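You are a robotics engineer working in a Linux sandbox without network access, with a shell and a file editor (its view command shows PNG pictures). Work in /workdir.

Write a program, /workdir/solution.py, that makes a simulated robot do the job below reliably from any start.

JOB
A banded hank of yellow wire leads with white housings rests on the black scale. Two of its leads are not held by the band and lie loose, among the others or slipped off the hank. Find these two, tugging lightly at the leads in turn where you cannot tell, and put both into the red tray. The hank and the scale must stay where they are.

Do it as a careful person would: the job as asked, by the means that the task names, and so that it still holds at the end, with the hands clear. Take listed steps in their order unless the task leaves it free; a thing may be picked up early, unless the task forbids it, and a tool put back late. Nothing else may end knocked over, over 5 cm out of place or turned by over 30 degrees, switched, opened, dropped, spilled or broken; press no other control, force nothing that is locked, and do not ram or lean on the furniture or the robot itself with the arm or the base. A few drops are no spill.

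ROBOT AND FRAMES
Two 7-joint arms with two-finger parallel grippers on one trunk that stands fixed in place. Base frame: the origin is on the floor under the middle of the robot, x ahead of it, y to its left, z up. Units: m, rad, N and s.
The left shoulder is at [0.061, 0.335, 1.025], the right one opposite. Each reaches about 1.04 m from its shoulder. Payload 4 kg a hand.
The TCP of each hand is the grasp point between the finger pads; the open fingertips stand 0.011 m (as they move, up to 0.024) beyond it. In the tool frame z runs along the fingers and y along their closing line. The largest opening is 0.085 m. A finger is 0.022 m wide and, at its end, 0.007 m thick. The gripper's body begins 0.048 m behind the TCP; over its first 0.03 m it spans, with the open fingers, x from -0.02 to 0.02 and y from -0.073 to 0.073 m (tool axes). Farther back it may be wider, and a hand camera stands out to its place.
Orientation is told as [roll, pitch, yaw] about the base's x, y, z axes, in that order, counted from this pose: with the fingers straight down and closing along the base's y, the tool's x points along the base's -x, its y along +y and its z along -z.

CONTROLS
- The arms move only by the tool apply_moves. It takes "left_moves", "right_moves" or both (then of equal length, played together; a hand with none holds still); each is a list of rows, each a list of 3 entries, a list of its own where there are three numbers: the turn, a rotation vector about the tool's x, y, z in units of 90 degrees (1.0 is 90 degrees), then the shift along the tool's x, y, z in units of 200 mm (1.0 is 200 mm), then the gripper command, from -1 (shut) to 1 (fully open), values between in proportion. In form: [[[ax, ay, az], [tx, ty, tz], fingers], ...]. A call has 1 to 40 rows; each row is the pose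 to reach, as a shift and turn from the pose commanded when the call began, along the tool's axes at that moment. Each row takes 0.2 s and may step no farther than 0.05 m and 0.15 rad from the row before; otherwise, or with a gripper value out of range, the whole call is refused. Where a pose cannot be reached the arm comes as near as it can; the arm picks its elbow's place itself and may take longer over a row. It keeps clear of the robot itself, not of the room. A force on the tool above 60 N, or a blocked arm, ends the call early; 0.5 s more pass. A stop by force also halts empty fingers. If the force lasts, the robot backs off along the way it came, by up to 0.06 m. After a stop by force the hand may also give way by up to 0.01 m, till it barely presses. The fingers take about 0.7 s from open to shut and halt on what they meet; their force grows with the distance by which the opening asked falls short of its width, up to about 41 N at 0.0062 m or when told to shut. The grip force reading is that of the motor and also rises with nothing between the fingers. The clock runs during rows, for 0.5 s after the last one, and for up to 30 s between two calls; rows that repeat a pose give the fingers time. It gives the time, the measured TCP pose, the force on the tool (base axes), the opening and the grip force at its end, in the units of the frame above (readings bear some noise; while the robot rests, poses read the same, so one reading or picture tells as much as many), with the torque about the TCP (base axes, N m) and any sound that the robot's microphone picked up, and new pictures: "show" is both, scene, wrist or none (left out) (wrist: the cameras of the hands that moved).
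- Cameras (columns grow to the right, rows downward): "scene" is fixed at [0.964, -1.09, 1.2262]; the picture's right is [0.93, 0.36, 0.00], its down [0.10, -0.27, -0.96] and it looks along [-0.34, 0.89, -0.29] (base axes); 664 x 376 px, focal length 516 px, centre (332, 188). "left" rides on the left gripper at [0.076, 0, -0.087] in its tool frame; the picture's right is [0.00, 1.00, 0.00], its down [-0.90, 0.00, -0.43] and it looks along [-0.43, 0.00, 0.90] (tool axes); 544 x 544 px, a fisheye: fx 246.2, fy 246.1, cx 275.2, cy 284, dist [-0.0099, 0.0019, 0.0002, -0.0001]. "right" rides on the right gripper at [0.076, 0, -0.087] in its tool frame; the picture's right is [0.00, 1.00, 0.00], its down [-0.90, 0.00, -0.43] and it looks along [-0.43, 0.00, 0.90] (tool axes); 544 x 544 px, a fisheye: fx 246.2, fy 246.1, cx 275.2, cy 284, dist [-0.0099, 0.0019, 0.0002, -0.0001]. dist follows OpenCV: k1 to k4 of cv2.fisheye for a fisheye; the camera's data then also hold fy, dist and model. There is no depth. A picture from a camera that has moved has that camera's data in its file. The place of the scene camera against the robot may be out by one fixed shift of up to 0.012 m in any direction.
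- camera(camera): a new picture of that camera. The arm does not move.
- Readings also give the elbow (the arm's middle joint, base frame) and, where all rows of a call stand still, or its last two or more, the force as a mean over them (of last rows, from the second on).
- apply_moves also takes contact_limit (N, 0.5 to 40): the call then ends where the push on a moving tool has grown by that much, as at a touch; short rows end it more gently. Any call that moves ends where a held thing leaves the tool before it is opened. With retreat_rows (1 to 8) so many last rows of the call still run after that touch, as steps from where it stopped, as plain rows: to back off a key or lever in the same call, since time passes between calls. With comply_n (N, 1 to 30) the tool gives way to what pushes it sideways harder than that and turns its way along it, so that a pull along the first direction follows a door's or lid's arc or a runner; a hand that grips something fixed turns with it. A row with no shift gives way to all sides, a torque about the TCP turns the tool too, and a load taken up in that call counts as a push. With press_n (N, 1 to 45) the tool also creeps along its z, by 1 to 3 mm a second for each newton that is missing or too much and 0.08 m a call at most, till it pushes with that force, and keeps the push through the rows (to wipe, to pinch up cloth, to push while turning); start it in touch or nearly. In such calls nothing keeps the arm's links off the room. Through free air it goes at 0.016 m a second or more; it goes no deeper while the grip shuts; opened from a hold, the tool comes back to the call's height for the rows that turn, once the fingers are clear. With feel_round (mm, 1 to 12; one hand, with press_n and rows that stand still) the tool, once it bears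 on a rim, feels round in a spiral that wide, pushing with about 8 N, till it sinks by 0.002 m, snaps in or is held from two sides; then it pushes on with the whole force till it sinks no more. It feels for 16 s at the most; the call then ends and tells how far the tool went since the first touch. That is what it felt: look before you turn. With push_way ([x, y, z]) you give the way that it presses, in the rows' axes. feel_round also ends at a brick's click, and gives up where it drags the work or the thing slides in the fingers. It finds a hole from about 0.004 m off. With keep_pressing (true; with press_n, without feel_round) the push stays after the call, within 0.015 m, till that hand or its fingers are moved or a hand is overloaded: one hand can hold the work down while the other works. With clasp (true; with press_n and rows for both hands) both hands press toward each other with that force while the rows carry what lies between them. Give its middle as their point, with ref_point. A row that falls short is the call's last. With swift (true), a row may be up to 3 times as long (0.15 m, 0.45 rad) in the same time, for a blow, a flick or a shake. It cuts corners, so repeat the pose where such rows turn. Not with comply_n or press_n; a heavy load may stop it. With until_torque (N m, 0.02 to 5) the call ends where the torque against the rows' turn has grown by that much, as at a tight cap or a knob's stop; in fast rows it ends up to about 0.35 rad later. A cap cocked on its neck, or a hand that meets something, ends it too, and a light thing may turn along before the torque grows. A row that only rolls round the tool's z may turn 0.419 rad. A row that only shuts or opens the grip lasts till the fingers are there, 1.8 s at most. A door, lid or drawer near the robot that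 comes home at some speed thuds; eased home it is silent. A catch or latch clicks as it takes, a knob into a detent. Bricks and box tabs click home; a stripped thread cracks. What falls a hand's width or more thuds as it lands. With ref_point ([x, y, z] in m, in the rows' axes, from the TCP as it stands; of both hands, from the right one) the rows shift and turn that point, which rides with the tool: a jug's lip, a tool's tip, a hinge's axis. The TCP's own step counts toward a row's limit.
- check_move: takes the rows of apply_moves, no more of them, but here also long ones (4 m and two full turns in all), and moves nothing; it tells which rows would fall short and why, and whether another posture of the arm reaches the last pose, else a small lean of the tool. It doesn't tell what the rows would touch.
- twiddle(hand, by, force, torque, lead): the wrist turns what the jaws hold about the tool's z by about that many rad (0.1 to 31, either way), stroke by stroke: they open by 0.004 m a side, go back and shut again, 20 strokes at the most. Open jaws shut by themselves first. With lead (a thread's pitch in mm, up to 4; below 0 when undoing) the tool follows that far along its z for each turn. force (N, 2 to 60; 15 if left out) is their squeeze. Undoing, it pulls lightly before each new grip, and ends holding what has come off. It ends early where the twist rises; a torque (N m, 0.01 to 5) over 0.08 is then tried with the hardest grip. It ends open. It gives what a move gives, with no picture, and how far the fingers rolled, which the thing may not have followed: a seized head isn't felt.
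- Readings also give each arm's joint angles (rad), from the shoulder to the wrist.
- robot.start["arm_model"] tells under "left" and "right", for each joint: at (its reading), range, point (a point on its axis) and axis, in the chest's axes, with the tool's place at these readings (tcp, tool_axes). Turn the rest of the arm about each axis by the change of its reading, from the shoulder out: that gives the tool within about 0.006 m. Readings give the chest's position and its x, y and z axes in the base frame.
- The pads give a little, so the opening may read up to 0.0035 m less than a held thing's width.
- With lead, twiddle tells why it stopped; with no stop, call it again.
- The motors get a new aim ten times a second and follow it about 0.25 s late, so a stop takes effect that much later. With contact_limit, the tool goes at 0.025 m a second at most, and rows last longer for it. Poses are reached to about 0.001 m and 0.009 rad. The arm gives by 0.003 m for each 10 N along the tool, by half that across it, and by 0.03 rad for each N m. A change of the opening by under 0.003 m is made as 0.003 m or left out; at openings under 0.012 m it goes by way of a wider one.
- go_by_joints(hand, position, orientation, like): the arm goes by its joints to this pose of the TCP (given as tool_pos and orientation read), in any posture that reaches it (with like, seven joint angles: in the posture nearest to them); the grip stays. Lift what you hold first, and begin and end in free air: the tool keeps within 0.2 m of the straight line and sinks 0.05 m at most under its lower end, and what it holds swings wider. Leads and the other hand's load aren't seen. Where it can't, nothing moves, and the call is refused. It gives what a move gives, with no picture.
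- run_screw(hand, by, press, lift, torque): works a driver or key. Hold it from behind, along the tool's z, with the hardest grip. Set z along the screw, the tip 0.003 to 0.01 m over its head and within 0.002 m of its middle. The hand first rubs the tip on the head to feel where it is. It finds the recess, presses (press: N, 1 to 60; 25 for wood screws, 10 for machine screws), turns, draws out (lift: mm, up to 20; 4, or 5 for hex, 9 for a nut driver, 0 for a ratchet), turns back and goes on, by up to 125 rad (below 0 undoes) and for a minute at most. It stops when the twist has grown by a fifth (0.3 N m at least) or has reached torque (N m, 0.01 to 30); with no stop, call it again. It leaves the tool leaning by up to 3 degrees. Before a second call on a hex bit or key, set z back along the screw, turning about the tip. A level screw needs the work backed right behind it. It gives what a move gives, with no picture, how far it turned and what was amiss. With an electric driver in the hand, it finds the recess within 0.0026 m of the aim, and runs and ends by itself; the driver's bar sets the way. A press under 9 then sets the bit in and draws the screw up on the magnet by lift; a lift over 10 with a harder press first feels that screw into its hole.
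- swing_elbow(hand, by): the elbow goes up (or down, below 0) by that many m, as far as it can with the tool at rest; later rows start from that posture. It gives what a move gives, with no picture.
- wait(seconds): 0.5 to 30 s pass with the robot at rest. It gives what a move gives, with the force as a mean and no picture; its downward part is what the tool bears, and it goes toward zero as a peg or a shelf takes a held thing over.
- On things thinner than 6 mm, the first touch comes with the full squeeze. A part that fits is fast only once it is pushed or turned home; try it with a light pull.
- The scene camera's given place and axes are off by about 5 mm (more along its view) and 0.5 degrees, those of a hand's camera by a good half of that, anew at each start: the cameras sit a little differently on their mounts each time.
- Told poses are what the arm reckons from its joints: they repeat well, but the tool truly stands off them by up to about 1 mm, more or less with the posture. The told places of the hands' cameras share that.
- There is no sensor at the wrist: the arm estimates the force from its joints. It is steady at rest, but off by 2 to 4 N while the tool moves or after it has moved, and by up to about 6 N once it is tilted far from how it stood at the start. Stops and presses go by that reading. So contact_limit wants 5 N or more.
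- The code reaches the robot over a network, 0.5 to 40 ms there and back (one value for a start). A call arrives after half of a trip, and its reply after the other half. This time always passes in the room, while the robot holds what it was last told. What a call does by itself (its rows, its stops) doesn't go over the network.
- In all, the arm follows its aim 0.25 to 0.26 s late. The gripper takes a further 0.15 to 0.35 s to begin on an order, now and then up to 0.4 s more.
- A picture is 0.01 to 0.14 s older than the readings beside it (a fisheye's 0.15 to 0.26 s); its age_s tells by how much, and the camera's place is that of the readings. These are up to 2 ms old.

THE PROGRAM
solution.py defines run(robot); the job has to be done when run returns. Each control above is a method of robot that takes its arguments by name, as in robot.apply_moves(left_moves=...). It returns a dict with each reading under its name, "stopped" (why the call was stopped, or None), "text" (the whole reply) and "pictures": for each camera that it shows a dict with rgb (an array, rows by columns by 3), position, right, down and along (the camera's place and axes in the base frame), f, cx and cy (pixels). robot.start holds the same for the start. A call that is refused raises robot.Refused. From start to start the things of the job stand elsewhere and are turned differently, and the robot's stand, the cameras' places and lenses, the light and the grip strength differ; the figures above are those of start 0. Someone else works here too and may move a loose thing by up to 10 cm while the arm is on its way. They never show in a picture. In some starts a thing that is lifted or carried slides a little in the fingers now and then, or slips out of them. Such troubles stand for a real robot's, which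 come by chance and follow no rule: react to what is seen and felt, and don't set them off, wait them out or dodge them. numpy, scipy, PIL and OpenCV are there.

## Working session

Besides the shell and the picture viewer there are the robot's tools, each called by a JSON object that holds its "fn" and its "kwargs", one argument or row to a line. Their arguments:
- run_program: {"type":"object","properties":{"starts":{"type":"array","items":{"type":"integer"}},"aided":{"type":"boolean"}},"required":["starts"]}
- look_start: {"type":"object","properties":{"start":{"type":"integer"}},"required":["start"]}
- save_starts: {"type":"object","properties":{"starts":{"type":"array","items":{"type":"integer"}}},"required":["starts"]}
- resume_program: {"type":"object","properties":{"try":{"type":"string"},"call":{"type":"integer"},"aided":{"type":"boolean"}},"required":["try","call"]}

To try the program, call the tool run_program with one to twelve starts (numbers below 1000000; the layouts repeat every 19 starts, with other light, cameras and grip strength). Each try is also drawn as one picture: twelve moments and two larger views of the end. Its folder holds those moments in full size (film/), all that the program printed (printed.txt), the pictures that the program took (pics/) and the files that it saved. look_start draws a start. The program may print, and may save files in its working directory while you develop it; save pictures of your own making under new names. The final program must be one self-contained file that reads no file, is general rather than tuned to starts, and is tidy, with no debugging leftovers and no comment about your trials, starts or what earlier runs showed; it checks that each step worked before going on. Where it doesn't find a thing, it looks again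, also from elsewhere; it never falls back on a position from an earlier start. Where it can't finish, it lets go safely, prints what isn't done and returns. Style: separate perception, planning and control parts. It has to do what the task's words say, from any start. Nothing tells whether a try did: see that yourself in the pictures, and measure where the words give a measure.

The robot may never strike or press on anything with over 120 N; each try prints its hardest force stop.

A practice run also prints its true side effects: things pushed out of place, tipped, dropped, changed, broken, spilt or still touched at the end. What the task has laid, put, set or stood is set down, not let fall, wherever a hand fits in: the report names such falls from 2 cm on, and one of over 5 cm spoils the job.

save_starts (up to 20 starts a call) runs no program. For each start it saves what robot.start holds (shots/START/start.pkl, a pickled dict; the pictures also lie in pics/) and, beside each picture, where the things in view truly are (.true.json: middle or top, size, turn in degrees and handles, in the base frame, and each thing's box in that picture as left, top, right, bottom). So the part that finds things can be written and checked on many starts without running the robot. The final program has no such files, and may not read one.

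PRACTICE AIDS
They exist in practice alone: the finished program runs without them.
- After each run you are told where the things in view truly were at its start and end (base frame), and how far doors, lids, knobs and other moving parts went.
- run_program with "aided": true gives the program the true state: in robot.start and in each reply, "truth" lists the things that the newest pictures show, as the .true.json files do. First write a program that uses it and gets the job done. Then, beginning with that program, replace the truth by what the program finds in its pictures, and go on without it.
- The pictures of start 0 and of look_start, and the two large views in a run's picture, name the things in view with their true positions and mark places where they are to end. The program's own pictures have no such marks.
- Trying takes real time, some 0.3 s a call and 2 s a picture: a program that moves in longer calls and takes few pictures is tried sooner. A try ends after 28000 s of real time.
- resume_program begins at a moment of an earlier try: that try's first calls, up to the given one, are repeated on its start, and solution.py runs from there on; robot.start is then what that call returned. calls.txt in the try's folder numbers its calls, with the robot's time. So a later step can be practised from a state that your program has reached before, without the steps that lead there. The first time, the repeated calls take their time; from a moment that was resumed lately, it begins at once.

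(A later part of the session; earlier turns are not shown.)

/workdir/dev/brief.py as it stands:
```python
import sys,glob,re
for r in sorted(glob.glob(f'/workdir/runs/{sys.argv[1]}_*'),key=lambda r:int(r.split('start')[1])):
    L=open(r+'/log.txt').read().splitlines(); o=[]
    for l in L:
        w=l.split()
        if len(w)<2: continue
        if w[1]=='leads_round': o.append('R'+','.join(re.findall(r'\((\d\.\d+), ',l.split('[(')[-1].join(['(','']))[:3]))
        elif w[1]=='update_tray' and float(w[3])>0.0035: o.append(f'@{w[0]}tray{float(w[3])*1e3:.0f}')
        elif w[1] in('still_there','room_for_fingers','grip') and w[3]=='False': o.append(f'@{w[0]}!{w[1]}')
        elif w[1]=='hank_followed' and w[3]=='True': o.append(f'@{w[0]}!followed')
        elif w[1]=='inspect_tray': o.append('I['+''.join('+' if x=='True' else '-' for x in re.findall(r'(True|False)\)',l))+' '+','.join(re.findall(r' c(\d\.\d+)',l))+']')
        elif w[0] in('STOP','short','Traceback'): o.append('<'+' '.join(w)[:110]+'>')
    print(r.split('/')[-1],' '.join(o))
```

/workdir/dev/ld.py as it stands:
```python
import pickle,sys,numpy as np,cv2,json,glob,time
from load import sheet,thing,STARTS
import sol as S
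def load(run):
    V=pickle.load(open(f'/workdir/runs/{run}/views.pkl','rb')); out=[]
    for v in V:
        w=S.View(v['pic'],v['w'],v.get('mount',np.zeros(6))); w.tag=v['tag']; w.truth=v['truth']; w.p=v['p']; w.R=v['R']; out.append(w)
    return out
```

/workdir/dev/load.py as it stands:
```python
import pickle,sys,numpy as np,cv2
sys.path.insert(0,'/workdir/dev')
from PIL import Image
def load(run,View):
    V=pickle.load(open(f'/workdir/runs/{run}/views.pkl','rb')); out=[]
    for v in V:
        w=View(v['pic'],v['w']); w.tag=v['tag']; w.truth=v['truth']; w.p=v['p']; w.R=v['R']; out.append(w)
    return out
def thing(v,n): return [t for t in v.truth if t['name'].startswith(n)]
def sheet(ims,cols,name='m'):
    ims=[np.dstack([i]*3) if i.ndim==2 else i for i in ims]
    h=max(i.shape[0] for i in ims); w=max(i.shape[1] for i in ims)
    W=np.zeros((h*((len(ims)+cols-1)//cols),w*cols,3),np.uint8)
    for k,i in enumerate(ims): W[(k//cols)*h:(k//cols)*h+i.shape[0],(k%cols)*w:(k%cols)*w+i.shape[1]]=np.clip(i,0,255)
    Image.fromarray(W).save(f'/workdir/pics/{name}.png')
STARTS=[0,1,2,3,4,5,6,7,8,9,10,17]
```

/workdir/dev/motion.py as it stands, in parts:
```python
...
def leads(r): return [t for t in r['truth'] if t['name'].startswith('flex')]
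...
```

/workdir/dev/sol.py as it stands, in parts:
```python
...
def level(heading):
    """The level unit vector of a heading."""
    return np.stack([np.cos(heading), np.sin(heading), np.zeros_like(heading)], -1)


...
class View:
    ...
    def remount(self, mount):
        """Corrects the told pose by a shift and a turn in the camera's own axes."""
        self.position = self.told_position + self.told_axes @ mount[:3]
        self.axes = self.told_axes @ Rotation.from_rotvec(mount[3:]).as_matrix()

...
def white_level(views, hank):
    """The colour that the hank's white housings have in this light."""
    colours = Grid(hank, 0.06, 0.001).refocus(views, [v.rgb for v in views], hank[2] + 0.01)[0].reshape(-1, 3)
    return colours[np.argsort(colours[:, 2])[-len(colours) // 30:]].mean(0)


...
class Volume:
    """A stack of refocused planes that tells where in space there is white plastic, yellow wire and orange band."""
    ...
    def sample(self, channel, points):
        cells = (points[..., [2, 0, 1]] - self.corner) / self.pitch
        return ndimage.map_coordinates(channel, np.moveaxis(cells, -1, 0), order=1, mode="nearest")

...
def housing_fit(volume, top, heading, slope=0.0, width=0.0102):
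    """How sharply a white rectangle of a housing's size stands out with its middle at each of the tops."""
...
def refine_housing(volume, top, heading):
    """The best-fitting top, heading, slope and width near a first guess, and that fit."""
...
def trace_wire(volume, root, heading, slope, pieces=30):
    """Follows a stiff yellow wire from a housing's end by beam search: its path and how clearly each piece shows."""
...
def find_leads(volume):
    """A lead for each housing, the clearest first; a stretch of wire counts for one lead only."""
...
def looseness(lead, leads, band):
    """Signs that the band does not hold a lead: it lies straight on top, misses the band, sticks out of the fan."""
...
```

{"fn": "run_program", "kwargs": {
  "starts": [33,34,35,36,37,38]
}}

```text
start 33: the program ran to its end; ended at 193 s after 99 calls; force stops 0; side effects: none; picture: runs/010_start33/film.png
truly, at the start (base frame, m): flexible wire lead middle [0.672, -0.139, 0.792], turned -38.0 degrees; rework tray middle [0.603, 0.072, 0.763], turned -33.0 degrees; flexible wire lead middle [0.624, -0.064, 0.788], turned -87.0 degrees; banded lead hank middle [0.735, -0.1, 0.787], turned -90.0 degrees; parts scale middle [0.7, -0.11, 0.759], turned -90.0 degrees; parts scale tare button middle [0.614, -0.165, 0.769], slid to -0.0 (shut 0.0, open 0.002); pass tray middle [0.803, 0.153, 0.763], turned -90.0 degrees
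truly, at the end (base frame, m): flexible wire lead middle [0.56, 0.117, 0.758], turned 42.0 degrees; rework tray middle [0.603, 0.072, 0.763], turned -33.0 degrees; flexible wire lead middle [0.543, 0.092, 0.759], turned -104.0 degrees; banded lead hank middle [0.735, -0.1, 0.787], turned -90.0 degrees; parts scale middle [0.7, -0.11, 0.759], turned -90.0 degrees; parts scale tare button middle [0.614, -0.165, 0.769], slid to -0.0 (shut 0.0, open 0.002); pass tray middle [0.803, 0.153, 0.763], turned -90.0 degrees; checker power switch middle [0.888, 0.053, 0.791], turned to -12.0 degrees (shut -12.0, open 12.0); checker test key middle [0.888, 0.015, 0.794], slid to -0.0 (shut 0.0, open 0.003); clip checker middle [0.915, 0.015, 0.778], turned -90.0 degrees
truly, parts that move: parts scale tare button slides from 0 (shut) to 2 (open) mm: -0 at the start, -0 to -0 on the way, -0 at the end; checker test key slides from 0 (shut) to 3 (open) mm: -0 at the start, -0 to -0 on the way, -0 at the end; checker power switch turns from -12 (shut) to 12 (open) degrees: -12 at the start, -12 to -12 on the way, -12 at the end
scenario ('drop', 1, 0.8) dir/runs/010_start33
A lead slipped out of the fingers; looking for it.
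Both loose leads are in the red tray.

start 34: the program ran to its end; ended at 250 s after 129 calls; force stops 0; side effects: none; picture: runs/010_start34/film.png
truly, at the start (base frame, m): flexible wire lead middle [0.722, -0.139, 0.792], turned -38.0 degrees; rework tray middle [0.615, 0.128, 0.763], turned -92.0 degrees; flexible wire lead middle [0.674, -0.064, 0.788], turned -87.0 degrees; banded lead hank middle [0.785, -0.1, 0.787], turned -90.0 degrees; parts scale middle [0.75, -0.11, 0.759], turned -90.0 degrees; parts scale tare button middle [0.664, -0.165, 0.769], slid to -0.0 (shut 0.0, open 0.002)
truly, at the end (base frame, m): flexible wire lead middle [0.632, 0.067, 0.76], turned -70.0 degrees; rework tray middle [0.615, 0.128, 0.763], turned -92.0 degrees; flexible wire lead middle [0.599, 0.067, 0.758], turned -20.0 degrees; banded lead hank middle [0.785, -0.1, 0.787], turned -90.0 degrees; parts scale middle [0.75, -0.11, 0.759], turned -90.0 degrees; parts scale tare button middle [0.664, -0.165, 0.769], slid to -0.0 (shut 0.0, open 0.002); pass tray middle [0.853, 0.153, 0.763], turned -90.0 degrees; checker test key middle [0.938, 0.015, 0.794], slid to -0.0 (shut 0.0, open 0.003); checker power switch middle [0.938, 0.053, 0.791], turned to -12.0 degrees (shut -12.0, open 12.0); clip checker middle [0.965, 0.015, 0.778], turned -90.0 degrees
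truly, parts that move: parts scale tare button slides from 0 (shut) to 2 (open) mm: -0 at the start, -0 to -0 on the way, -0 at the end; checker test key slides from 0 (shut) to 3 (open) mm: -0 at the start, -0 to -0 on the way, -0 at the end; checker power switch turns from -12 (shut) to 12 (open) degrees: -12 at the start, -12 to -12 on the way, -12 at the end
scenario ('drop', 1, 0.0) dir/runs/010_start34
A lead slipped out of the fingers; looking for it.
Both loose leads are in the red tray.

start 35: the program ran to its end; ended at 916 s after 424 calls; force stops 0; side effects: none; picture: runs/010_start35/film.png
truly, at the start (base frame, m): flexible wire lead middle [0.672, -0.138, 0.792], turned -38.0 degrees; rework tray middle [0.634, 0.086, 0.763], turned -112.0 degrees; flexible wire lead middle [0.624, -0.064, 0.788], turned -87.0 degrees; banded lead hank middle [0.735, -0.099, 0.787], turned -90.0 degrees; parts scale middle [0.7, -0.11, 0.759], turned -90.0 degrees; parts scale tare button middle [0.614, -0.165, 0.769], slid to -0.0 (shut 0.0, open 0.002)
truly, at the end (base frame, m): flexible wire lead middle [0.625, 0.024, 0.758], turned -6.0 degrees; rework tray middle [0.634, 0.086, 0.763], turned -112.0 degrees; flexible wire lead middle [0.628, -0.02, 0.772], turned 90.0 degrees; banded lead hank middle [0.743, -0.096, 0.787], turned -88.0 degrees; parts scale middle [0.7, -0.11, 0.759], turned -90.0 degrees; parts scale tare button middle [0.614, -0.165, 0.769], slid to -0.0 (shut 0.0, open 0.002); checker test key middle [0.888, 0.015, 0.794], slid to -0.0 (shut 0.0, open 0.003); checker power switch middle [0.888, 0.053, 0.791], turned to -12.0 degrees (shut -12.0, open 12.0); clip checker middle [0.915, 0.015, 0.778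], turned -90.0 degrees; pass tray middle [0.803, 0.153, 0.763], turned -90.0 degrees
truly, parts that move: parts scale tare button slides from 0 (shut) to 2 (open) mm: -0 at the start, -0 to -0 on the way, -0 at the end; checker test key slides from 0 (shut) to 3 (open) mm: -0 at the start, -0 to -0 on the way, -0 at the end; checker power switch turns from -12 (shut) to 12 (open) degrees: -12 at the start, -12 to -12 on the way, -12 at the end
scenario ('drop', 2, 0.5) dir/runs/010_start35
A lead slipped out of the fingers; looking for it.
Not done: 1 of 2 loose leads are in the red tray; the attempts are used up.

start 36: the program ran to its end; ended at 262 s after 136 calls; force stops 0; side effects: none; picture: runs/010_start36/film.png
truly, at the start (base frame, m): flexible wire lead middle [0.772, -0.088, 0.792], turned -38.0 degrees; rework tray middle [0.726, 0.13, 0.763], turned -144.0 degrees; flexible wire lead middle [0.724, -0.014, 0.788], turned -87.0 degrees; banded lead hank middle [0.835, -0.049, 0.787], turned -90.0 degrees; parts scale middle [0.8, -0.06, 0.759], turned -90.0 degrees; parts scale tare button middle [0.714, -0.115, 0.769], slid to -0.0 (shut 0.0, open 0.002)
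truly, at the end (base frame, m): flexible wire lead middle [0.693, 0.166, 0.758], turned 112.0 degrees; rework tray middle [0.752, 0.191, 0.763], turned -144.0 degrees; flexible wire lead middle [0.71, 0.14, 0.759], turned -38.0 degrees; banded lead hank middle [0.836, -0.049, 0.787], turned -90.0 degrees; parts scale middle [0.8, -0.06, 0.759], turned -90.0 degrees; pass tray middle [0.903, 0.203, 0.763], turned -90.0 degrees; parts scale tare button middle [0.714, -0.115, 0.769], slid to -0.0 (shut 0.0, open 0.002); checker power switch middle [0.988, 0.103, 0.791], turned to -12.0 degrees (shut -12.0, open 12.0); checker test key middle [0.988, 0.065, 0.794], slid to -0.0 (shut 0.0, open 0.003); clip checker middle [1.015, 0.065, 0.778], turned -90.0 degrees
truly, parts that move: parts scale tare button slides from 0 (shut) to 2 (open) mm: -0 at the start, -0 to -0 on the way, -0 at the end; checker test key slides from 0 (shut) to 3 (open) mm: -0 at the start, -0 to -0 on the way, -0 at the end; checker power switch turns from -12 (shut) to 12 (open) degrees: -12 at the start, -12 to -12 on the way, -12 at the end
scenario ('drop', 1, 0.8) dir/runs/010_start36
A lead slipped out of the fingers; looking for it.
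Both loose leads are in the red tray.

start 37: the program ran to its end; ended at 260 s after 129 calls; force stops 0; side effects: none; picture: runs/010_start37/film.png
truly, at the start (base frame, m): flexible wire lead middle [0.672, -0.138, 0.792], turned -38.0 degrees; rework tray middle [0.594, 0.072, 0.763], turned -29.0 degrees; flexible wire lead middle [0.624, -0.064, 0.788], turned -87.0 degrees; banded lead hank middle [0.735, -0.099, 0.787], turned -90.0 degrees; parts scale middle [0.7, -0.11, 0.759], turned -90.0 degrees; parts scale tare button middle [0.614, -0.165, 0.769], slid to -0.0 (shut 0.0, open 0.002); pass tray middle [0.803, 0.153, 0.763], turned -90.0 degrees; checker power switch middle [0.888, 0.053, 0.791], turned to -12.0 degrees (shut -12.0, open 12.0); checker test key middle [0.888, 0.015, 0.794], slid to -0.0 (shut 0.0, open 0.003)
truly, at the end (base frame, m): flexible wire lead middle [0.55, 0.118, 0.759], turned -145.0 degrees; rework tray middle [0.594, 0.072, 0.763], turned -29.0 degrees; flexible wire lead middle [0.535, 0.092, 0.759], turned -81.0 degrees; banded lead hank middle [0.735, -0.099, 0.787], turned -90.0 degrees; parts scale middle [0.7, -0.11, 0.759], turned -90.0 degrees; parts scale tare button middle [0.614, -0.165, 0.769], slid to -0.0 (shut 0.0, open 0.002); pass tray middle [0.803, 0.153, 0.763], turned -90.0 degrees; checker power switch middle [0.888, 0.053, 0.791], turned to -12.0 degrees (shut -12.0, open 12.0); checker test key middle [0.888, 0.015, 0.794], slid to -0.0 (shut 0.0, open 0.003); clip checker middle [0.915, 0.015, 0.778], turned -90.0 degrees
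truly, parts that move: parts scale tare button slides from 0 (shut) to 2 (open) mm: -0 at the start, -0 to -0 on the way, -0 at the end; checker power switch turns from -12 (shut) to 12 (open) degrees: -12 at the start, -12 to -12 on the way, -12 at the end; checker test key slides from 0 (shut) to 3 (open) mm: -0 at the start, -0 to -0 on the way, -0 at the end
scenario ('drop', 2, 0.0) dir/runs/010_start37
A lead slipped out of the fingers; looking for it.
Both loose leads are in the red tray.

start 38: the program ran to its end; ended at 250 s after 129 calls; force stops 0; side effects: none; picture: runs/010_start38/film.png
truly, at the start (base frame, m): flexible wire lead middle [0.672, -0.188, 0.792], turned -38.0 degrees; rework tray middle [0.572, 0.069, 0.763], turned -141.0 degrees; flexible wire lead middle [0.624, -0.114, 0.788], turned -87.0 degrees; banded lead hank middle [0.735, -0.149, 0.787], turned -90.0 degrees; parts scale middle [0.7, -0.16, 0.759], turned -90.0 degrees; parts scale tare button middle [0.614, -0.215, 0.769], slid to -0.0 (shut 0.0, open 0.002); pass tray middle [0.803, 0.103, 0.763], turned -90.0 degrees; checker power switch middle [0.888, 0.003, 0.791], turned to -12.0 degrees (shut -12.0, open 12.0); checker test key middle [0.888, -0.035, 0.794], slid to -0.0 (shut 0.0, open 0.003)
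truly, at the end (base frame, m): flexible wire lead middle [0.534, 0.02, 0.758], turned -38.0 degrees; rework tray middle [0.572, 0.069, 0.763], turned -141.0 degrees; flexible wire lead middle [0.515, 0.043, 0.758], turned -67.0 degrees; banded lead hank middle [0.735, -0.15, 0.787], turned -91.0 degrees; parts scale middle [0.7, -0.16, 0.759], turned -90.0 degrees; parts scale tare button middle [0.614, -0.215, 0.769], slid to -0.0 (shut 0.0, open 0.002); pass tray middle [0.803, 0.103, 0.763], turned -90.0 degrees; checker test key middle [0.888, -0.035, 0.794], slid to -0.0 (shut 0.0, open 0.003); checker power switch middle [0.888, 0.003, 0.791], turned to -12.0 degrees (shut -12.0, open 12.0); clip checker middle [0.915, -0.035, 0.778], turned -90.0 degrees
truly, parts that move: parts scale tare button slides from 0 (shut) to 2 (open) mm: -0 at the start, -0 to -0 on the way, -0 at the end; checker power switch turns from -12 (shut) to 12 (open) degrees: -12 at the start, -12 to -12 on the way, -12 at the end; checker test key slides from 0 (shut) to 3 (open) mm: -0 at the start, -0 to -0 on the way, -0 at the end
scenario ('drop', 2, 0.0) dir/runs/010_start38
A lead slipped out of the fingers; looking for it.
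Both loose leads are in the red tray.
```

```bash
cd /workdir; python dev/brief.py 010 | cut -c1-700; grep -v update_tray runs/010_start35/log.txt | sed -n 17,70p | cut -c1-200
```

```text
010_start33 R1.81,1.17,0.46 I[- 0.85] I[+ 0.81] R1.17,0.55,0.5 I[-+ 0.93,0.70] I[++ 0.85,0.70]
010_start34 R1.93,1.17,0.43 I[ ] R1.19,1.4,0.49 <STOP 120.2 lay_down/_lay1 stopped in row 3 (right hand): the force on the tool changed by as much as was asked> I[- 0.63] I[+ 0.59] R1.21,0.55,0.48 I[-+ 0.93,0.66] I[++ 0.95,0.61]
010_start35 R1.85,1.2,0.46 @18tray5 @26tray4 I[- 0.94] I[+ 0.90] R1.23,0.56,0.5 I[+ 0.87] R1.65,0.61,0.58 <STOP 194.2 grip/take stopped in row 1 (right hand): the force on the tool changed by as much as was asked; the> <short grip [0.5 0.8 6.4] 0.009 q7 0.143 strain 0.0> @63!grip R1.6,0.61,0.57 <STOP 223.8 grip/take stopped in row 1 (right hand): the force on the tool changed by as much as was asked; the> <short grip [-0.3 0.1 6. ] 0.002 q7 0.201 strain 0.0> @73!grip R0.64,1.45,0.59 <STOP 252.7 grip/take stopped in row 1 (right hand): the force on the tool changed by as much as was asked; the> <short grip [0.4 0.5 7.2] 0.005 q7 0.279 strain 0.0> @83!grip R1.58,0.6,0.59 R0.58,1.09,0.54 R1.31,
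010_start36 R1.79,1.15,0.44 @23tray72 I[ ] R0.89,1.74,0.66 @50tray4 I[- 0.95] I[+ 0.90] R1.19,0.49,0.47 I[-+ 0.92,0.91] I[++ 0.93,0.88]
010_start37 R1.21,1.84,0.48 I[- 0.96] I[+ 0.96] R1.24,0.58,0.51 I[+ 0.94] R1.35,0.57,0.54 I[+- 0.94,0.69] I[++ 0.96,0.87]
010_start38 R1.89,1.21,0.49 I[- 0.91] I[+ 0.96] R1.24,0.56,0.45 I[+ 0.95] R1.04,0.64,0.55 I[+- 0.91,0.75] <STOP 231.9 lay_down/_lay1 stopped in row 3 (right hand): the force on the tool changed by as much as was asked> I[++ 0.94,0.72]
44 leads_round ->  (0.7504, array([ 0.765, -0.062,  0.79 ]), [(1.23, 0.95), (0.56, 0.56), (0.5, 0.5), (0.47, 0.47), (0.41, 0.41)])
44 choose_lead -> L([ 0.624  -0.0641  0.7888] h3 s0.05 w10 c0.95 tip[ 0.763 -0.055  0.794]) 
45 still_there -> True 
45 grip -> True (0.0107, array([ 0.1, -0. ,  0.5]))
47 hank_followed -> False 
47 take -> True 
  FORCED DROP [ 0.6   -0.014  0.849]
53 inspect_tray -> None [('L([0.6254 0.0243 0.7594] h85 s-0.03 w10 c0.87 tip[0.633 0.163 0.757])', array([-72., -20.,   9.]), array([70., 30.,  7.]), True)]
62 leads_round ->  (0.7504, array([ 0.765, -0.062,  0.79 ]), [(1.65, 0.72), (0.61, 0.61), (0.58, 0.58), (0.56, 0.56), (0.5, 0.5)])
62 choose_lead -> L([ 0.6277 -0.0182  0.7731] h30 s-0.16 w8 c0.72 tip[0.746 0.051 0.75 ]) 
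63 still_there -> True 
  STOP 194.2 grip/take stopped in row 1 (right hand): the force on the tool changed by as much as was asked; the commanded pose now l [ 0.6332 -0.0145  0.803 ] 0.0177
  short grip [0.5 0.8 6.4] 0.009 q7 0.143 strain 0.0
63 grip -> False (0.0177, array([0.5, 0.8, 6.4]))
63 take -> False 
72 leads_round ->  (0.7504, array([ 0.765, -0.062,  0.79 ]), [(1.6, 0.69), (0.61, 0.61), (0.57, 0.57), (0.5, 0.5), (0.5, 0.5)])
72 choose_lead -> L([ 0.6275 -0.0181  0.773 ] h30 s-0.16 w8 c0.69 tip[0.745 0.052 0.747]) 
73 still_there -> True 
  STOP 223.8 grip/take stopped in row 1 (right hand): the force on the tool changed by as much as was asked; the commanded pose now l [ 0.6374 -0.0122  0.8025] 0.0183
  short grip [-0.3  0.1  6. ] 0.002 q7 0.201 strain 0.0
73 grip -> False (0.0183, array([-0.3,  0.1,  6. ]))
73 take -> False 
82 leads_round ->  (0.7504, array([ 0.765, -0.062,  0.79 ]), [(0.64, 0.64), (1.45, 0.63), (0.59, 0.59), (0.49, 0.49), (0.46, 0.46)])
82 choose_lead -> L([ 0.6275 -0.0181  0.7734] h30 s-0.16 w8 c0.63 tip[0.746 0.052 0.752]) 
83 still_there -> True 
  STOP 252.7 grip/take stopped in row 1 (right hand): the force on the tool changed by as much as was asked; the commanded pose now l [ 0.6278 -0.0176  0.8043] 0.018
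  short grip [0.4 0.5 7.2] 0.005 q7 0.279 strain 0.0
83 grip -> False (0.018, array([0.4, 0.5, 7.2]))
83 take -> False 
92 leads_round ->  (0.7504, array([ 0.765, -0.062,  0.79 ]), [(1.58, 0.69), (0.6, 0.6), (0.59, 0.59), (0.52, 0.52), (0.47, 0.47)])
101 leads_round ->  (0.7504, array([ 0.766, -0.058,  0.789]), [(0.58, 0.58), (1.09, 0.54), (0.54, 0.54), (0.47, 0.47), (0.45, 0.45)])
110 leads_round ->  (0.7504, array([ 0.766, -0.058,  0.789]), [(1.31, 0.65), (1.33, 0.58), (0.57, 0.57), (0.56, 0.56), (0.49, 0.49)])
110 choose_lead -> L([0.8611 0.0721 0.8034] h8 s0.00 w10 c0.58 tip[1.    0.075 0.805]) 
111 still_there -> False 
111 grip -> False (0.018, array([-0.3, -0.3, 30.7]))
111 take -> False 
120 leads_round ->  (0.7504, array([ 0.766, -0.058,  0.789]), [(1.5, 0.65), (0.59, 0.59), (0.53, 0.53), (0.52, 0.52), (0.4, 0.4)])
129 leads_round ->  (0.7504, array([ 0.766, -0.057,  0.788]), [(0.62, 0.62), (1.13, 0.49), (0.47, 0.47), (0.44, 0.44), (0.41, 0.41)])
138 leads_round ->  (0.7504, array([ 0.766, -0.057,  0.788]), [(0.55, 0.55), (1.25, 0.54), (0.45, 0.45), (0.43, 0.43), (0.43, 0.43)])
147 leads_round ->  (0.7504, array([ 0.766, -0.057,  0.788]), [(0.9, 0.7), (0.74, 0.65), (1.06, 0.53), (1.05, 0.48), (0.39, 0.39)])
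147 choose_lead -> L([ 0.6204 -0.1274  0.7645] h91 s0.01 w11 c0.53 tip[0.622 0.012 0.767]) 
148 still_there -> True 
  short grip [0.9 1.2 3.6] 0.009 q7 1.738 strain 0.0
148 grip -> False (0.0183, array([0.9, 1.2, 3.6]))
148 take -> False 
  short rise [-0.3 -0.8 -3.5] 0.002 q7 1.705 strain 0.0
157 leads_round ->  (0.7504, array([ 0.766, -0.057,  0.788]), [(0.57, 0.57), (0.55, 0.55), (1.07, 0.53), (1.13, 0.51), (0.39, 0.39)])
157 choose_lead -> L([ 0.6065 -0.1118  0.7639] h89 s0.05 w10 c0.51 tip[0.6   0.027 0.765]) 
158 still_there -> False 
158 grip -> False (0.0183, array([ 0.1,  0.2, 30. ]))
158 take -> False 
167 leads_round ->  (0.7504, array([ 0.766, -0.057,  0.788]), [(0.65, 0.65), (0.65, 0.58), (1.08, 0.54), (0.42, 0.42), (0.38, 0.38)])
167 choose_lead -> L([ 0.6203 -0.1269  0.7638] h91 s0.03 w10 c0.54 tip[0.622 0.012 0.765]) 
168 still_there -> True 
```

```bash
cd /workdir/dev; grep -v update_tray ../runs/010_start35/log.txt | sed -n 71,200p | grep -v leads_round | cut -c1-150 | head -50; cat > sh.py <<'E'
import sys,pickle,cv2,numpy as np
from load import sheet
V=pickle.load(open(f'/workdir/runs/{sys.argv[1]}/views.pkl','rb')); ims=[]
for i in sys.argv[2:]:
    im=np.array(V[int(i)]['pic']['rgb'])[40:440,60:490].copy(); cv2.putText(im,i+' '+V[int(i)]['tag'],(5,20),0,0.6,(0,255,0),2); ims.append(im)
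sheet(ims,3)
E
python sh.py 010_start35 58 62 72 97 147 167
```

```text
  STOP 479.2 grip/take stopped in row 1 (right hand): the force on the tool changed by as much as was asked; the commanded pose now l [ 0.6211 -0.1184
  short grip [0.9 1.1 4.9] 0.008 q7 1.744 strain 0.0
168 grip -> False (0.0183, array([0.9, 1.1, 4.9]))
168 take -> False 
177 choose_lead -> L([ 0.6207 -0.1284  0.7654] h93 s0.00 w10 c0.53 tip[0.622 0.011 0.765]) 
178 still_there -> True 
178 grip -> False (0.018, array([ 1.5, -0.2,  2.3]))
178 take -> False 
205 choose_lead -> L([ 0.6941 -0.051   0.7994] h188 s0.21 w9 c0.62 tip[ 0.561 -0.055  0.842]) 
  short grip [ 1.7 -8.  -0.4] 0.078 q7 -3.06 strain 0.12
  short grip [ 0.8 -7.2 -0.4] 0.07 q7 -3.065 strain 0.12
206 grip -> False (0.0177, array([ 0.8, -7.2, 29.6]))
206 take -> False 
215 choose_lead -> L([ 0.7053 -0.06    0.8078] h178 s-0.12 w10 c0.71 tip[ 0.566 -0.063  0.798]) 
  short grip [  6.3 -15.4  -1.5] 0.184 q7 -3.07 strain 0.0
  short grip [  5.  -14.8  -1.6] 0.186 q7 -3.065 strain 0.0
216 grip -> False (0.018, array([  5. , -14.8,  28.4]))
216 take -> False 
225 choose_lead -> L([ 0.6945 -0.0872  0.7974] h202 s0.12 w11 c0.54 tip[ 0.562 -0.111  0.824]) 
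226 still_there -> True 
  short grip [0.5 1.1 3.5] 0.005 q7 -2.88 strain 0.05
226 grip -> False (0.018, array([0.2, 1.1, 4.6]))
226 take -> False 
  short rise [ 0.2 -0.5 -4.2] 0.0 q7 -2.906 strain 0.0
235 choose_lead -> L([ 0.6942 -0.0502  0.7984] h182 s-0.05 w8 c0.68 tip[ 0.556 -0.056  0.796]) 
  short grip [  3.8 -12.6  -0.4] 0.133 q7 -3.056 strain 0.01
  short grip [  2.1 -11.4  -1.1] 0.124 q7 -3.061 strain 0.01
236 grip -> False (0.018, array([  2.1, -11.4,  28.9]))
236 take -> False 
245 choose_lead -> L([ 0.7058 -0.0602  0.8087] h178 s-0.10 w9 c0.67 tip[ 0.567 -0.064  0.801]) 
  short grip [  5.2 -15.9  -0.7] 0.187 q7 -3.065 strain 0.01
  short grip [  4.1 -15.3  -1.1] 0.18 q7 -3.07 strain 0.01
246 grip -> False (0.018, array([  4.1, -15.3,  28.9]))
246 take -> False 
255 choose_lead -> L([ 0.6946 -0.0863  0.7974] h204 s0.11 w10 c0.48 tip[ 0.563 -0.11   0.826]) 
256 still_there -> True 
  short grip [ 0.6 -0.9  2.9] 0.006 q7 -2.798 strain 0.05
256 grip -> False (0.018, array([0.6, 0.3, 3.9]))
256 take -> False 
274 choose_lead -> L([ 0.6437 -0.0783  0.7884] h13 s0.00 w10 c0.65 tip[ 0.779 -0.049  0.784]) 
275 still_there -> True 
  STOP 845.8 grip/take stopped in row 1 (right hand): the force on the tool changed by as much as was asked; the commanded pose now l [ 0.6294 -0.0817
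  short grip [1.2 0.2 5.3] 0.005 q7 0.553 strain 0.0
275 grip -> False (0.0177, array([1.2, 0.2, 5.3]))
275 take -> False 
284 choose_lead -> L([ 0.6655 -0.1085  0.8014] h27 s-0.05 w8 c0.58 tip[ 0.786 -0.041  0.783]) 
285 still_there -> True 
285 grip -> True (0.0084, array([-0.5, -0.5,  0.2]))
287 hank_followed -> True 
287 take -> False 
```

View /workdir/pics/m.png

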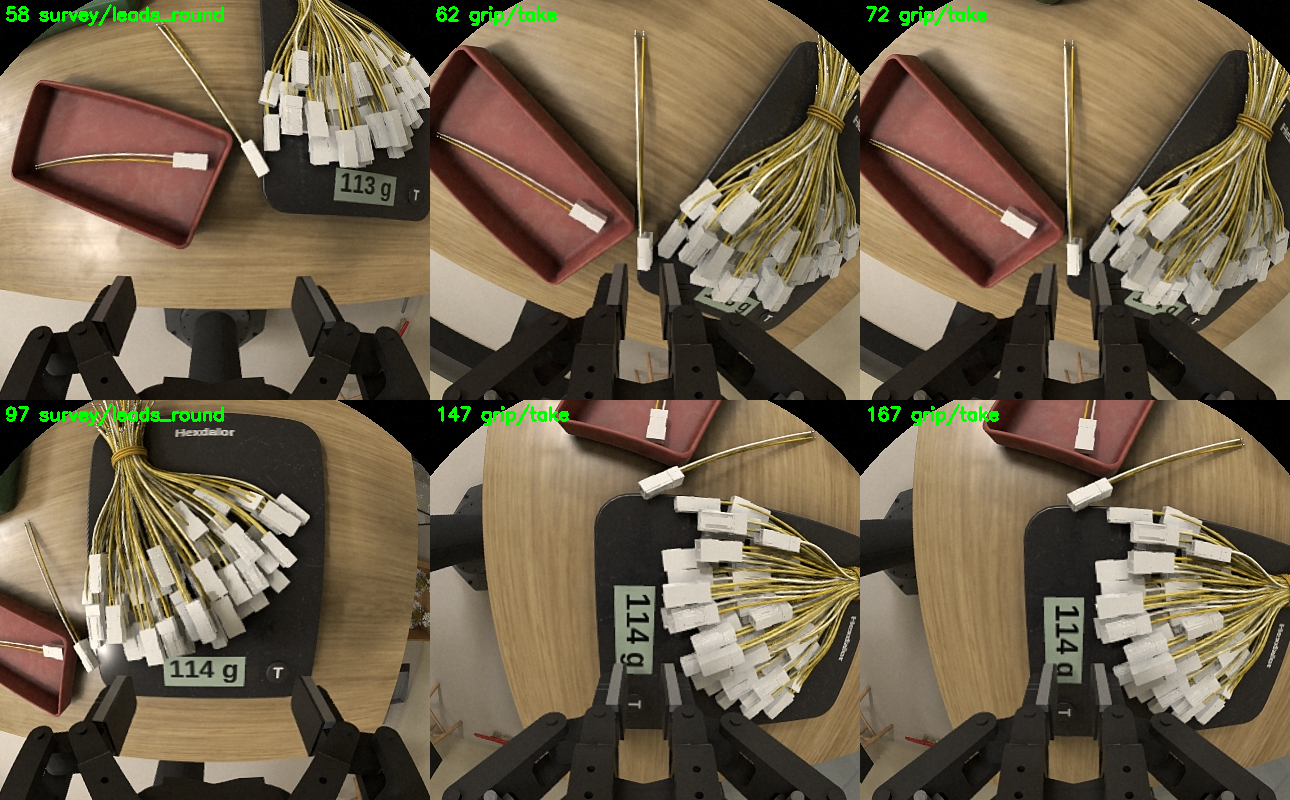

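```bash
cd /workdir/dev; cat > cand.py <<'E'
from ld import *
import re,sys
from multiprocessing import Pool
cv2.setNumThreads(1)
def surveys(run):
    V=load(run); L=open(f'/workdir/runs/{run}/log.txt').read().splitlines()
    hank=np.array(re.search(r'array\(\[(.*?)\]',[l for l in L if 'get_bearings' in l][0]).group(1).split(','),float)
    R=[l for l in L if ' leads_round ' in l]; table=float(re.search(r'\((0\.\d+),',R[0]).group(1))
    i0=int(R[0].split()[0]); first=V[i0-9:i0]; mount=pickle.load(open(f'/workdir/runs/{run}/views.pkl','rb'))[i0]['mount']
    for v in first: v.remount(mount)
    white=S.white_level(first,hank)
    for l in L:
        w=l.split()
        if len(w)>1 and w[1]=='leads_round':
            i=int(w[0]); vs=V[i-9:i]; mid=vs[5].told_position+[0.02,0,0]
            yield 'R',i,vs,white,mid,0.15,table,table+0.065
        if len(w)>1 and w[1]=='inspect_tray':
            i=int(w[0]); vs=V[i-6:i]; t=[m for m in L if m.startswith(f'{i} update_tray')][0]
            c=np.array(re.search(r'T\(\[(.*?)\]',t).group(1).split(),float)
            yield 'I',i,vs,white,c,0.13,table,table+0.051
def one(run):
    out=[]
    for kind,i,vs,white,mid,half,lo,hi in surveys(run):
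        if i>216: break
        vol=S.Volume(vs,white,mid,half,lo,hi); leads=S.find_leads(vol)
        for l in leads[:8]:
            h=l.heading; across=S.level(h+np.pi/2)
            path,yellow=S.trace_wire(vol,l.centre+S.HOUSING_LENGTH/2*(S.level(h)+l.slope*S.UP),h,l.slope)
            offsets=np.array([0.0042*(np.cos(a)*across+np.sin(a)*S.UP) for a in np.arange(16)*np.pi/8])
            left,middle,right=(vol.sample(vol.white,path[1:]+offsets[:,None]+k*0.002*across) for k in(-1,0,1))
            pale=np.clip((middle-(left+right)/2)/0.13,-0.3,1); b=pale.mean(1).argmax()
            out.append(dict(run=run,kind=kind,i=i,lead=l,yellow=yellow,pale=pale[b],raw_y=vol.sample(vol.yellow,path[1:]),mid=middle[b],left=left[b],right=right[b],loose=S.looseness(l,leads,vol.band),band=vol.band,
               fit=float(S.housing_fit(vol,l.centre+0.003*S.UP,l.heading,l.slope,l.width)),table=lo))
    return out
if __name__=='__main__':
    runs=[r.split('/')[-1] for p in sys.argv[1:] for r in sorted(glob.glob(f'/workdir/runs/{p}*'))]
    C=sum(Pool(4).map(one,runs,1),[]); pickle.dump(C,open('cand.pkl','wb')); print(len(C))
E
nproc; time python cand.py 010 009
```

```text
2
804
real	6m58.628s
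user	13m26.731s
sys	0m15.777s
```

```bash
cd /workdir/dev; cat > c2.py <<'E'
from ld import *
np.set_printoptions(suppress=True,legacy='1.25',linewidth=200)
C=pickle.load(open('cand.pkl','rb'))
def f(c):
    y,p=c['yellow'],c['pale']; m=c['lead'].marks
    both=np.where(m==0,0,np.minimum(y,p))
    return c['lead'].clarity,y.mean(),p.mean(),both.mean(),np.sort(np.convolve(both,np.ones(5)/5,'valid'))[0],c['fit'],c['mid'].mean()
print('clar yel pale both worst5 fit mid')
for c in C:
    l=c['lead']
    if (l.clarity>0.5 and l.clarity<0.8 and (c['loose']>0.68 or c['kind']=='I')) or (l.clarity<=0.5 and c['loose']>0.9):
        print(c['run'][:3]+c['run'][9:],c['kind'],c['i'],l.centre.round(3),int(np.degrees(l.heading)),f"{c['loose']:.2f}",np.round(f(c),2))
A=np.array([f(c) for c in C if c['lead'].clarity>=0.8]); print('clear',len(A),np.percentile(A,[0,5,50],axis=0).round(2))
A=np.array([f(c) for c in C if c['lead'].clarity<0.66 and c['loose']<=0.68 and c['kind']=='R']); print('banded',len(A),np.percentile(A,[50,95,100],axis=0).round(2))
E
python c2.py
```

```text
clar yel pale both worst5 fit mid
01033 I 23 [ 0.663 -0.028  0.8  ] 257 1.12 [ 0.56  0.88  0.23  0.21 -0.29  0.16  0.82]
01033 I 32 [ 0.662 -0.028  0.8  ] 260 1.10 [ 0.55  0.88  0.11  0.09 -0.04  0.15  0.6 ]
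01033 R 41 [0.561 0.117 0.759] 311 1.65 [0.72 0.77 0.72 0.58 0.12 0.46 0.56]
01033 I 53 [0.561 0.118 0.759] 312 0.73 [0.73 0.7  0.76 0.63 0.16 0.49 0.51]
01033 I 53 [ 0.693 -0.048  0.782] -1 1.02 [ 0.45  0.    0.87 -0.02 -0.09  0.16  0.75]
01033 I 62 [0.561 0.118 0.758] 312 0.65 [ 0.65  0.71  0.62  0.56 -0.1   0.49  0.49]
01034 R 32 [ 0.723 -0.157  0.792] 61 1.42 [ 0.71  0.96  0.52  0.52 -0.05  0.28  0.55]
01034 I 44 [0.605 0.087 0.76 ] 71 0.83 [ 0.64  0.95  0.32  0.32 -0.13  0.44  0.46]
01034 I 53 [0.627 0.066 0.761] 106 0.80 [0.61 0.91 0.33 0.29 0.06 0.43 0.43]
01034 I 74 [0.632 0.067 0.762] 110 0.86 [ 0.66  0.83  0.43  0.37 -0.14  0.47  0.45]
01034 I 83 [0.632 0.067 0.761] 110 0.63 [ 0.63  0.86  0.34  0.3  -0.25  0.47  0.45]
01035 I 26 [ 0.649 -0.044  0.785] 270 1.19 [0.59 0.16 0.25 0.12 0.03 0.19 0.82]
01035 I 26 [ 0.677 -0.029  0.769] 347 0.50 [ 0.5   0.73  0.3   0.22 -0.01  0.36  0.44]
01035 I 35 [ 0.648 -0.045  0.784] 271 1.09 [0.55 0.23 0.84 0.23 0.14 0.23 0.87]
01035 I 35 [ 0.664 -0.03   0.792] 255 0.90 [ 0.45  0.63  0.24  0.17 -0.15  0.18  0.73]
01035 I 53 [ 0.628 -0.018  0.774] 30 1.29 [ 0.64  0.57  0.71  0.33 -0.3   0.64  0.65]
01035 I 53 [ 0.649 -0.044  0.743] 270 0.93 [ 0.46  0.03  0.93  0.03 -0.02  0.16  0.82]
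01035 R 62 [ 0.628 -0.018  0.773] 30 1.43 [ 0.72  0.71  0.76  0.53 -0.3   0.7   0.71]
01035 R 72 [ 0.627 -0.018  0.773] 29 1.30 [ 0.65  0.68  0.65  0.44 -0.3   0.7   0.72]
01035 R 82 [ 0.628 -0.018  0.773] 30 1.26 [ 0.63  0.67  0.65  0.47 -0.3   0.69  0.69]
01035 R 92 [ 0.628 -0.018  0.773] 29 1.37 [ 0.68  0.67  0.66  0.45 -0.3   0.68  0.68]
01035 R 101 [ 0.627 -0.018  0.773] 30 1.09 [ 0.55  0.44  0.65  0.37 -0.09  0.6   0.72]
01035 R 110 [ 0.628 -0.018  0.774] 30 1.32 [ 0.66  0.69  0.73  0.58 -0.01  0.64  0.57]
01035 R 120 [ 0.627 -0.018  0.774] 29 1.28 [0.64 0.74 0.54 0.54 0.1  0.66 0.57]
01035 R 129 [ 0.627 -0.018  0.772] 31 1.03 [ 0.51  0.36  0.67  0.33 -0.07  0.57  0.68]
01035 R 138 [ 0.689 -0.045  0.79 ] -1 0.96 [ 0.48  0.28  0.3   0.1  -0.3   0.45  0.34]
01035 R 138 [ 0.641 -0.078  0.788] 9 0.94 [ 0.47  0.44  0.5   0.15 -0.3   0.44  0.46]
01035 R 138 [ 0.702 -0.043  0.778] 352 0.92 [ 0.46  0.38  0.55  0.29 -0.13  0.18  0.21]
01035 R 147 [ 0.721 -0.156  0.783] 59 1.40 [ 0.7   0.73  0.67  0.48 -0.24  0.58  0.36]
01035 R 147 [ 0.62  -0.128  0.765] 89 1.06 [0.53 0.06 1.   0.06 0.01 0.22 0.86]
01035 R 157 [ 0.724 -0.155  0.783] 59 1.25 [ 0.63  0.65  0.54  0.35 -0.12  0.56  0.32]
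01035 R 157 [ 0.637 -0.097  0.805] 101 1.11 [0.55 0.12 1.   0.12 0.09 0.11 0.92]
01035 R 157 [ 0.62  -0.128  0.765] 92 0.97 [ 0.48  0.07  0.9   0.06 -0.02  0.22  0.88]
01035 R 167 [ 0.607 -0.113  0.765] 92 1.30 [0.57 0.16 0.83 0.16 0.07 0.13 0.92]
01035 R 167 [ 0.621 -0.128  0.764] 91 1.07 [0.53 0.07 1.   0.07 0.01 0.21 0.87]
01035 R 177 [ 0.724 -0.155  0.783] 59 1.35 [ 0.68  0.61  0.74  0.44 -0.09  0.55  0.37]
01035 R 177 [ 0.621 -0.128  0.765] 92 1.21 [0.53 0.06 1.   0.06 0.02 0.2  0.88]
01035 R 187 [ 0.605 -0.111  0.762] 94 1.38 [0.6  0.2  1.   0.2  0.13 0.15 0.86]
01035 R 187 [ 0.621 -0.128  0.764] 90 1.11 [0.55 0.11 1.   0.11 0.03 0.2  0.88]
01035 R 187 [ 0.636 -0.097  0.805] 99 1.06 [0.53 0.09 0.99 0.09 0.07 0.11 0.92]
01035 R 187 [ 0.724 -0.155  0.783] 59 0.90 [ 0.45  0.54  0.61  0.3  -0.13  0.53  0.36]
01035 R 196 [ 0.627 -0.018  0.773] 31 1.00 [ 0.5   0.37  0.66  0.33 -0.07  0.54  0.7 ]
01035 R 205 [ 0.706 -0.061  0.81 ] 185 1.47 [0.73 0.48 0.93 0.48 0.36 0.1  0.59]
01035 R 205 [ 0.955 -0.018  0.789] 78 1.25 [0.63 0.26 0.95 0.26 0.12 0.1  1.12]
01035 R 205 [ 0.694 -0.051  0.799] 180 1.09 [0.55 0.47 0.76 0.45 0.19 0.12 0.32]
01036 I 29 [0.692 0.085 0.754] 29 0.80 [0.75 0.67 0.81 0.56 0.14 0.36 0.6 ]
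01036 R 38 [0.692 0.084 0.755] 30 1.78 [0.78 0.79 0.8  0.68 0.28 0.36 0.58]
01036 I 50 [0.715 0.167 0.788] 54 0.74 [0.7  0.63 0.83 0.62 0.02 0.13 0.65]
01036 I 80 [0.715 0.165 0.79 ] 57 0.72 [ 0.72  0.67  0.8   0.65 -0.05  0.18  0.61]
01037 R 14 [ 0.849 -0.022  0.809] 89 0.94 [0.47 0.   0.94 0.   0.   0.17 1.07]
01037 I 26 [ 0.685 -0.039  0.764] 257 1.41 [0.71 0.6  0.67 0.56 0.41 0.08 0.76]
01037 I 26 [ 0.649 -0.058  0.79 ] 273 1.14 [0.51 0.08 0.83 0.08 0.06 0.09 0.83]
01037 I 74 [0.554 0.084 0.759] 349 0.73 [0.73 0.94 0.46 0.43 0.1  0.23 0.37]
01038 R 62 [ 0.61  -0.115  0.78 ] 4 1.02 [ 0.77  0.93  0.6   0.57 -0.11  0.56  0.55]
01038 I 74 [0.535 0.051 0.76 ] 22 0.69 [ 0.69  0.94  0.44  0.43 -0.29  0.5   0.54]
01038 I 83 [0.513 0.044 0.759] 23 0.75 [ 0.75  0.95  0.65  0.6  -0.11  0.55  0.54]
00920 R 44 [0.704 0.029 0.76 ] 110 1.55 [0.75 0.27 0.42 0.19 0.07 0.19 0.59]
00920 I 56 [0.677 0.046 0.76 ] 77 0.64 [ 0.64  0.95  0.37  0.36 -0.28  0.47  0.47]
00920 I 65 [0.67  0.024 0.76 ] 79 0.65 [ 0.65  0.94  0.39  0.39 -0.18  0.49  0.47]
00920 I 65 [ 0.697 -0.043  0.785] 271 0.97 [0.42 0.04 0.62 0.04 0.   0.15 0.55]
00921 I 65 [0.66  0.077 0.76 ] 339 0.58 [ 0.52  0.93  0.25  0.17 -0.3   0.41  0.45]
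00927 I 65 [0.585 0.173 0.76 ] 311 0.72 [0.72 0.91 0.65 0.6  0.   0.7  0.48]
00929 I 56 [0.648 0.142 0.759] 325 1.03 [0.79 0.89 0.73 0.71 0.29 0.7  0.52]
00930 I 26 [ 0.688 -0.04   0.761] 270 1.31 [0.57 0.12 1.   0.12 0.12 0.15 0.9 ]
00930 I 35 [ 0.72  -0.035  0.762] 267 1.79 [0.78 0.66 0.93 0.66 0.47 0.14 0.83]
00930 I 56 [ 0.688 -0.04   0.761] 270 1.30 [0.57 0.13 1.   0.13 0.12 0.16 0.8 ]
00930 I 65 [ 0.721 -0.036  0.763] 262 1.41 [0.7  0.52 0.88 0.5  0.32 0.17 0.89]
00930 I 65 [ 0.688 -0.039  0.763] 273 1.20 [0.52 0.13 0.92 0.13 0.1  0.13 0.65]
clear 164 [[ 0.8   0.75  0.68  0.66 -0.27  0.11  0.5 ]
 [ 0.85  0.84  0.83  0.78  0.1   0.33  0.56]
 [ 0.93  0.92  0.95  0.9   0.61  0.48  0.69]]
banded 350 [[ 0.41  0.46  0.38  0.21 -0.19  0.35  0.46]
 [ 0.56  0.67  0.59  0.36 -0.03  0.5   0.61]
 [ 0.66  0.76  0.81  0.46  0.2   0.63  1.14]]
```

```bash
cd /workdir/dev; cat > cand2.py <<'E'
from cand import *
def one(run):
    C=[c for c in pickle.load(open('cand.pkl','rb')) if c['run']==run]
    for kind,i,vs,white,mid,half,lo,hi in surveys(run):
        for c in C:
            l=c['lead']
            if c['i']==i and l.clarity>0.42:
                top=l.centre+0.003*S.UP
                vol=S.Volume(vs,white,top,0.022,top[2]-0.008,top[2]+0.008)
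                c['refit']=S.refine_housing(vol,top,l.heading)[1]
    return [c for c in C if 'refit' in c]
if __name__=='__main__':
    runs=sorted({c['run'] for c in pickle.load(open('cand.pkl','rb'))})
    pickle.dump(sum(Pool(2).map(one,runs,1),[]),open('cand2.pkl','wb'))
E
time python cand2.py; cat > c3.py <<'E'
from ld import *
np.set_printoptions(suppress=True,legacy='1.25',linewidth=200)
C=pickle.load(open('cand2.pkl','rb'))
for c in sorted(C,key=lambda c:c['refit']):
    l=c['lead']
    if 0.2<c['refit']<0.42 and (l.clarity>0.6 or c['loose']>0.68) or (c['refit']<=0.2 and l.clarity>0.75):
        print(c['run'][:3]+c['run'][9:],c['kind'],c['i'],l.centre.round(3),int(np.degrees(l.heading)),f"cl {l.clarity:.2f} y {c['yellow'].mean():.2f} refit {c['refit']:.2f}")
E
python c3.py
```

```text
01035 R 138 [0.625 0.031 0.758] 88 cl 0.88 y 0.75 refit 0.06
00930 I 56 [ 0.72  -0.036  0.763] 264 cl 0.83 y 0.81 refit 0.15
01035 I 53 [ 0.664 -0.03   0.791] 255 cl 0.80 y 0.77 refit 0.17
00930 I 35 [ 0.72  -0.035  0.762] 267 cl 0.78 y 0.66 refit 0.18
01035 R 205 [ 0.693 -0.085  0.792] 193 cl 0.88 y 0.94 refit 0.19
01035 R 187 [ 0.621 -0.128  0.764] 90 cl 0.55 y 0.11 refit 0.20
01037 R 62 [ 0.657 -0.108  0.802] 23 cl 0.60 y 0.65 refit 0.21
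01035 R 167 [ 0.621 -0.128  0.764] 91 cl 0.53 y 0.07 refit 0.22
01033 R 41 [ 0.625 -0.064  0.79 ] 4 cl 0.87 y 0.88 refit 0.22
01035 R 147 [ 0.62  -0.128  0.765] 89 cl 0.53 y 0.06 refit 0.22
01035 R 157 [ 0.62  -0.128  0.765] 92 cl 0.48 y 0.07 refit 0.22
01037 I 74 [0.554 0.084 0.759] 349 cl 0.73 y 0.94 refit 0.24
01035 R 215 [ 0.694 -0.087  0.797] 202 cl 0.44 y 0.33 refit 0.25
01038 R 62 [ 0.657 -0.157  0.801] 21 cl 0.65 y 0.69 refit 0.26
01036 R 38 [ 0.739 -0.025  0.79 ] 9 cl 0.63 y 0.61 refit 0.28
01036 R 38 [ 0.744 -0.037  0.79 ] 15 cl 0.64 y 0.76 refit 0.28
01036 R 38 [ 0.724 -0.011  0.79 ] 3 cl 0.92 y 0.92 refit 0.28
01034 R 32 [ 0.723 -0.157  0.792] 61 cl 0.71 y 0.96 refit 0.30
01035 R 62 [ 0.639 -0.076  0.788] 9 cl 0.66 y 0.73 refit 0.31
01034 R 14 [ 0.72  -0.139  0.792] 52 cl 0.95 y 0.94 refit 0.34
00932 R 14 [ 0.72  -0.14   0.791] 51 cl 0.95 y 0.94 refit 0.35
01033 R 14 [ 0.673 -0.139  0.794] 53 cl 0.95 y 0.94 refit 0.36
00920 R 44 [0.704 0.029 0.76 ] 110 cl 0.75 y 0.27 refit 0.36
00921 I 56 [0.677 0.067 0.759] 337 cl 0.93 y 0.94 refit 0.37
01036 R 38 [0.692 0.084 0.755] 30 cl 0.78 y 0.79 refit 0.37
00928 I 56 [0.671 0.081 0.76 ] 0 cl 0.96 y 0.94 refit 0.38
01035 R 92 [ 0.647 -0.09   0.788] 17 cl 0.61 y 0.69 refit 0.38
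00929 R 14 [ 0.771 -0.138  0.792] 53 cl 0.95 y 0.94 refit 0.38
00931 R 14 [ 0.721 -0.189  0.792] 51 cl 0.94 y 0.94 refit 0.38
01036 I 29 [0.692 0.085 0.754] 29 cl 0.75 y 0.67 refit 0.38
00921 R 14 [ 0.773 -0.188  0.793] 53 cl 0.94 y 0.94 refit 0.38
01036 R 14 [ 0.772 -0.087  0.793] 53 cl 0.91 y 0.93 refit 0.38
00932 R 44 [ 0.672 -0.066  0.788] 3 cl 0.89 y 0.89 refit 0.39
01033 R 14 [ 0.625 -0.065  0.789] 3 cl 0.91 y 0.86 refit 0.39
00930 R 14 [ 0.721 -0.139  0.792] 51 cl 0.91 y 0.93 refit 0.39
01034 R 14 [ 0.673 -0.064  0.788] 3 cl 0.91 y 0.82 refit 0.39
00922 R 14 [ 0.721 -0.141  0.792] 52 cl 0.91 y 0.95 refit 0.39
01034 R 62 [ 0.673 -0.065  0.788] 3 cl 0.93 y 0.91 refit 0.40
00928 R 14 [ 0.772 -0.138  0.793] 53 cl 0.96 y 0.94 refit 0.40
00920 R 14 [ 0.721 -0.138  0.793] 51 cl 0.96 y 0.95 refit 0.40
00931 R 44 [ 0.673 -0.115  0.788] 3 cl 0.94 y 0.95 refit 0.41
00926 R 14 [ 0.721 -0.089  0.793] 53 cl 0.88 y 0.94 refit 0.41
01034 I 74 [0.605 0.086 0.759] 68 cl 0.94 y 0.94 refit 0.41
00932 R 14 [ 0.672 -0.066  0.787] 2 cl 0.86 y 0.86 refit 0.42
00925 R 14 [ 0.721 -0.14   0.793] 52 cl 0.97 y 0.95 refit 0.42
00920 R 44 [ 0.673 -0.063  0.789] 2 cl 0.90 y 0.90 refit 0.42
01037 R 44 [ 0.687 -0.085  0.793] 22 cl 0.60 y 0.60 refit 0.42
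00924 R 14 [ 0.721 -0.138  0.792] 51 cl 0.96 y 0.94 refit 0.42
real	0m12.206s
user	0m18.892s
sys	0m2.443s
```

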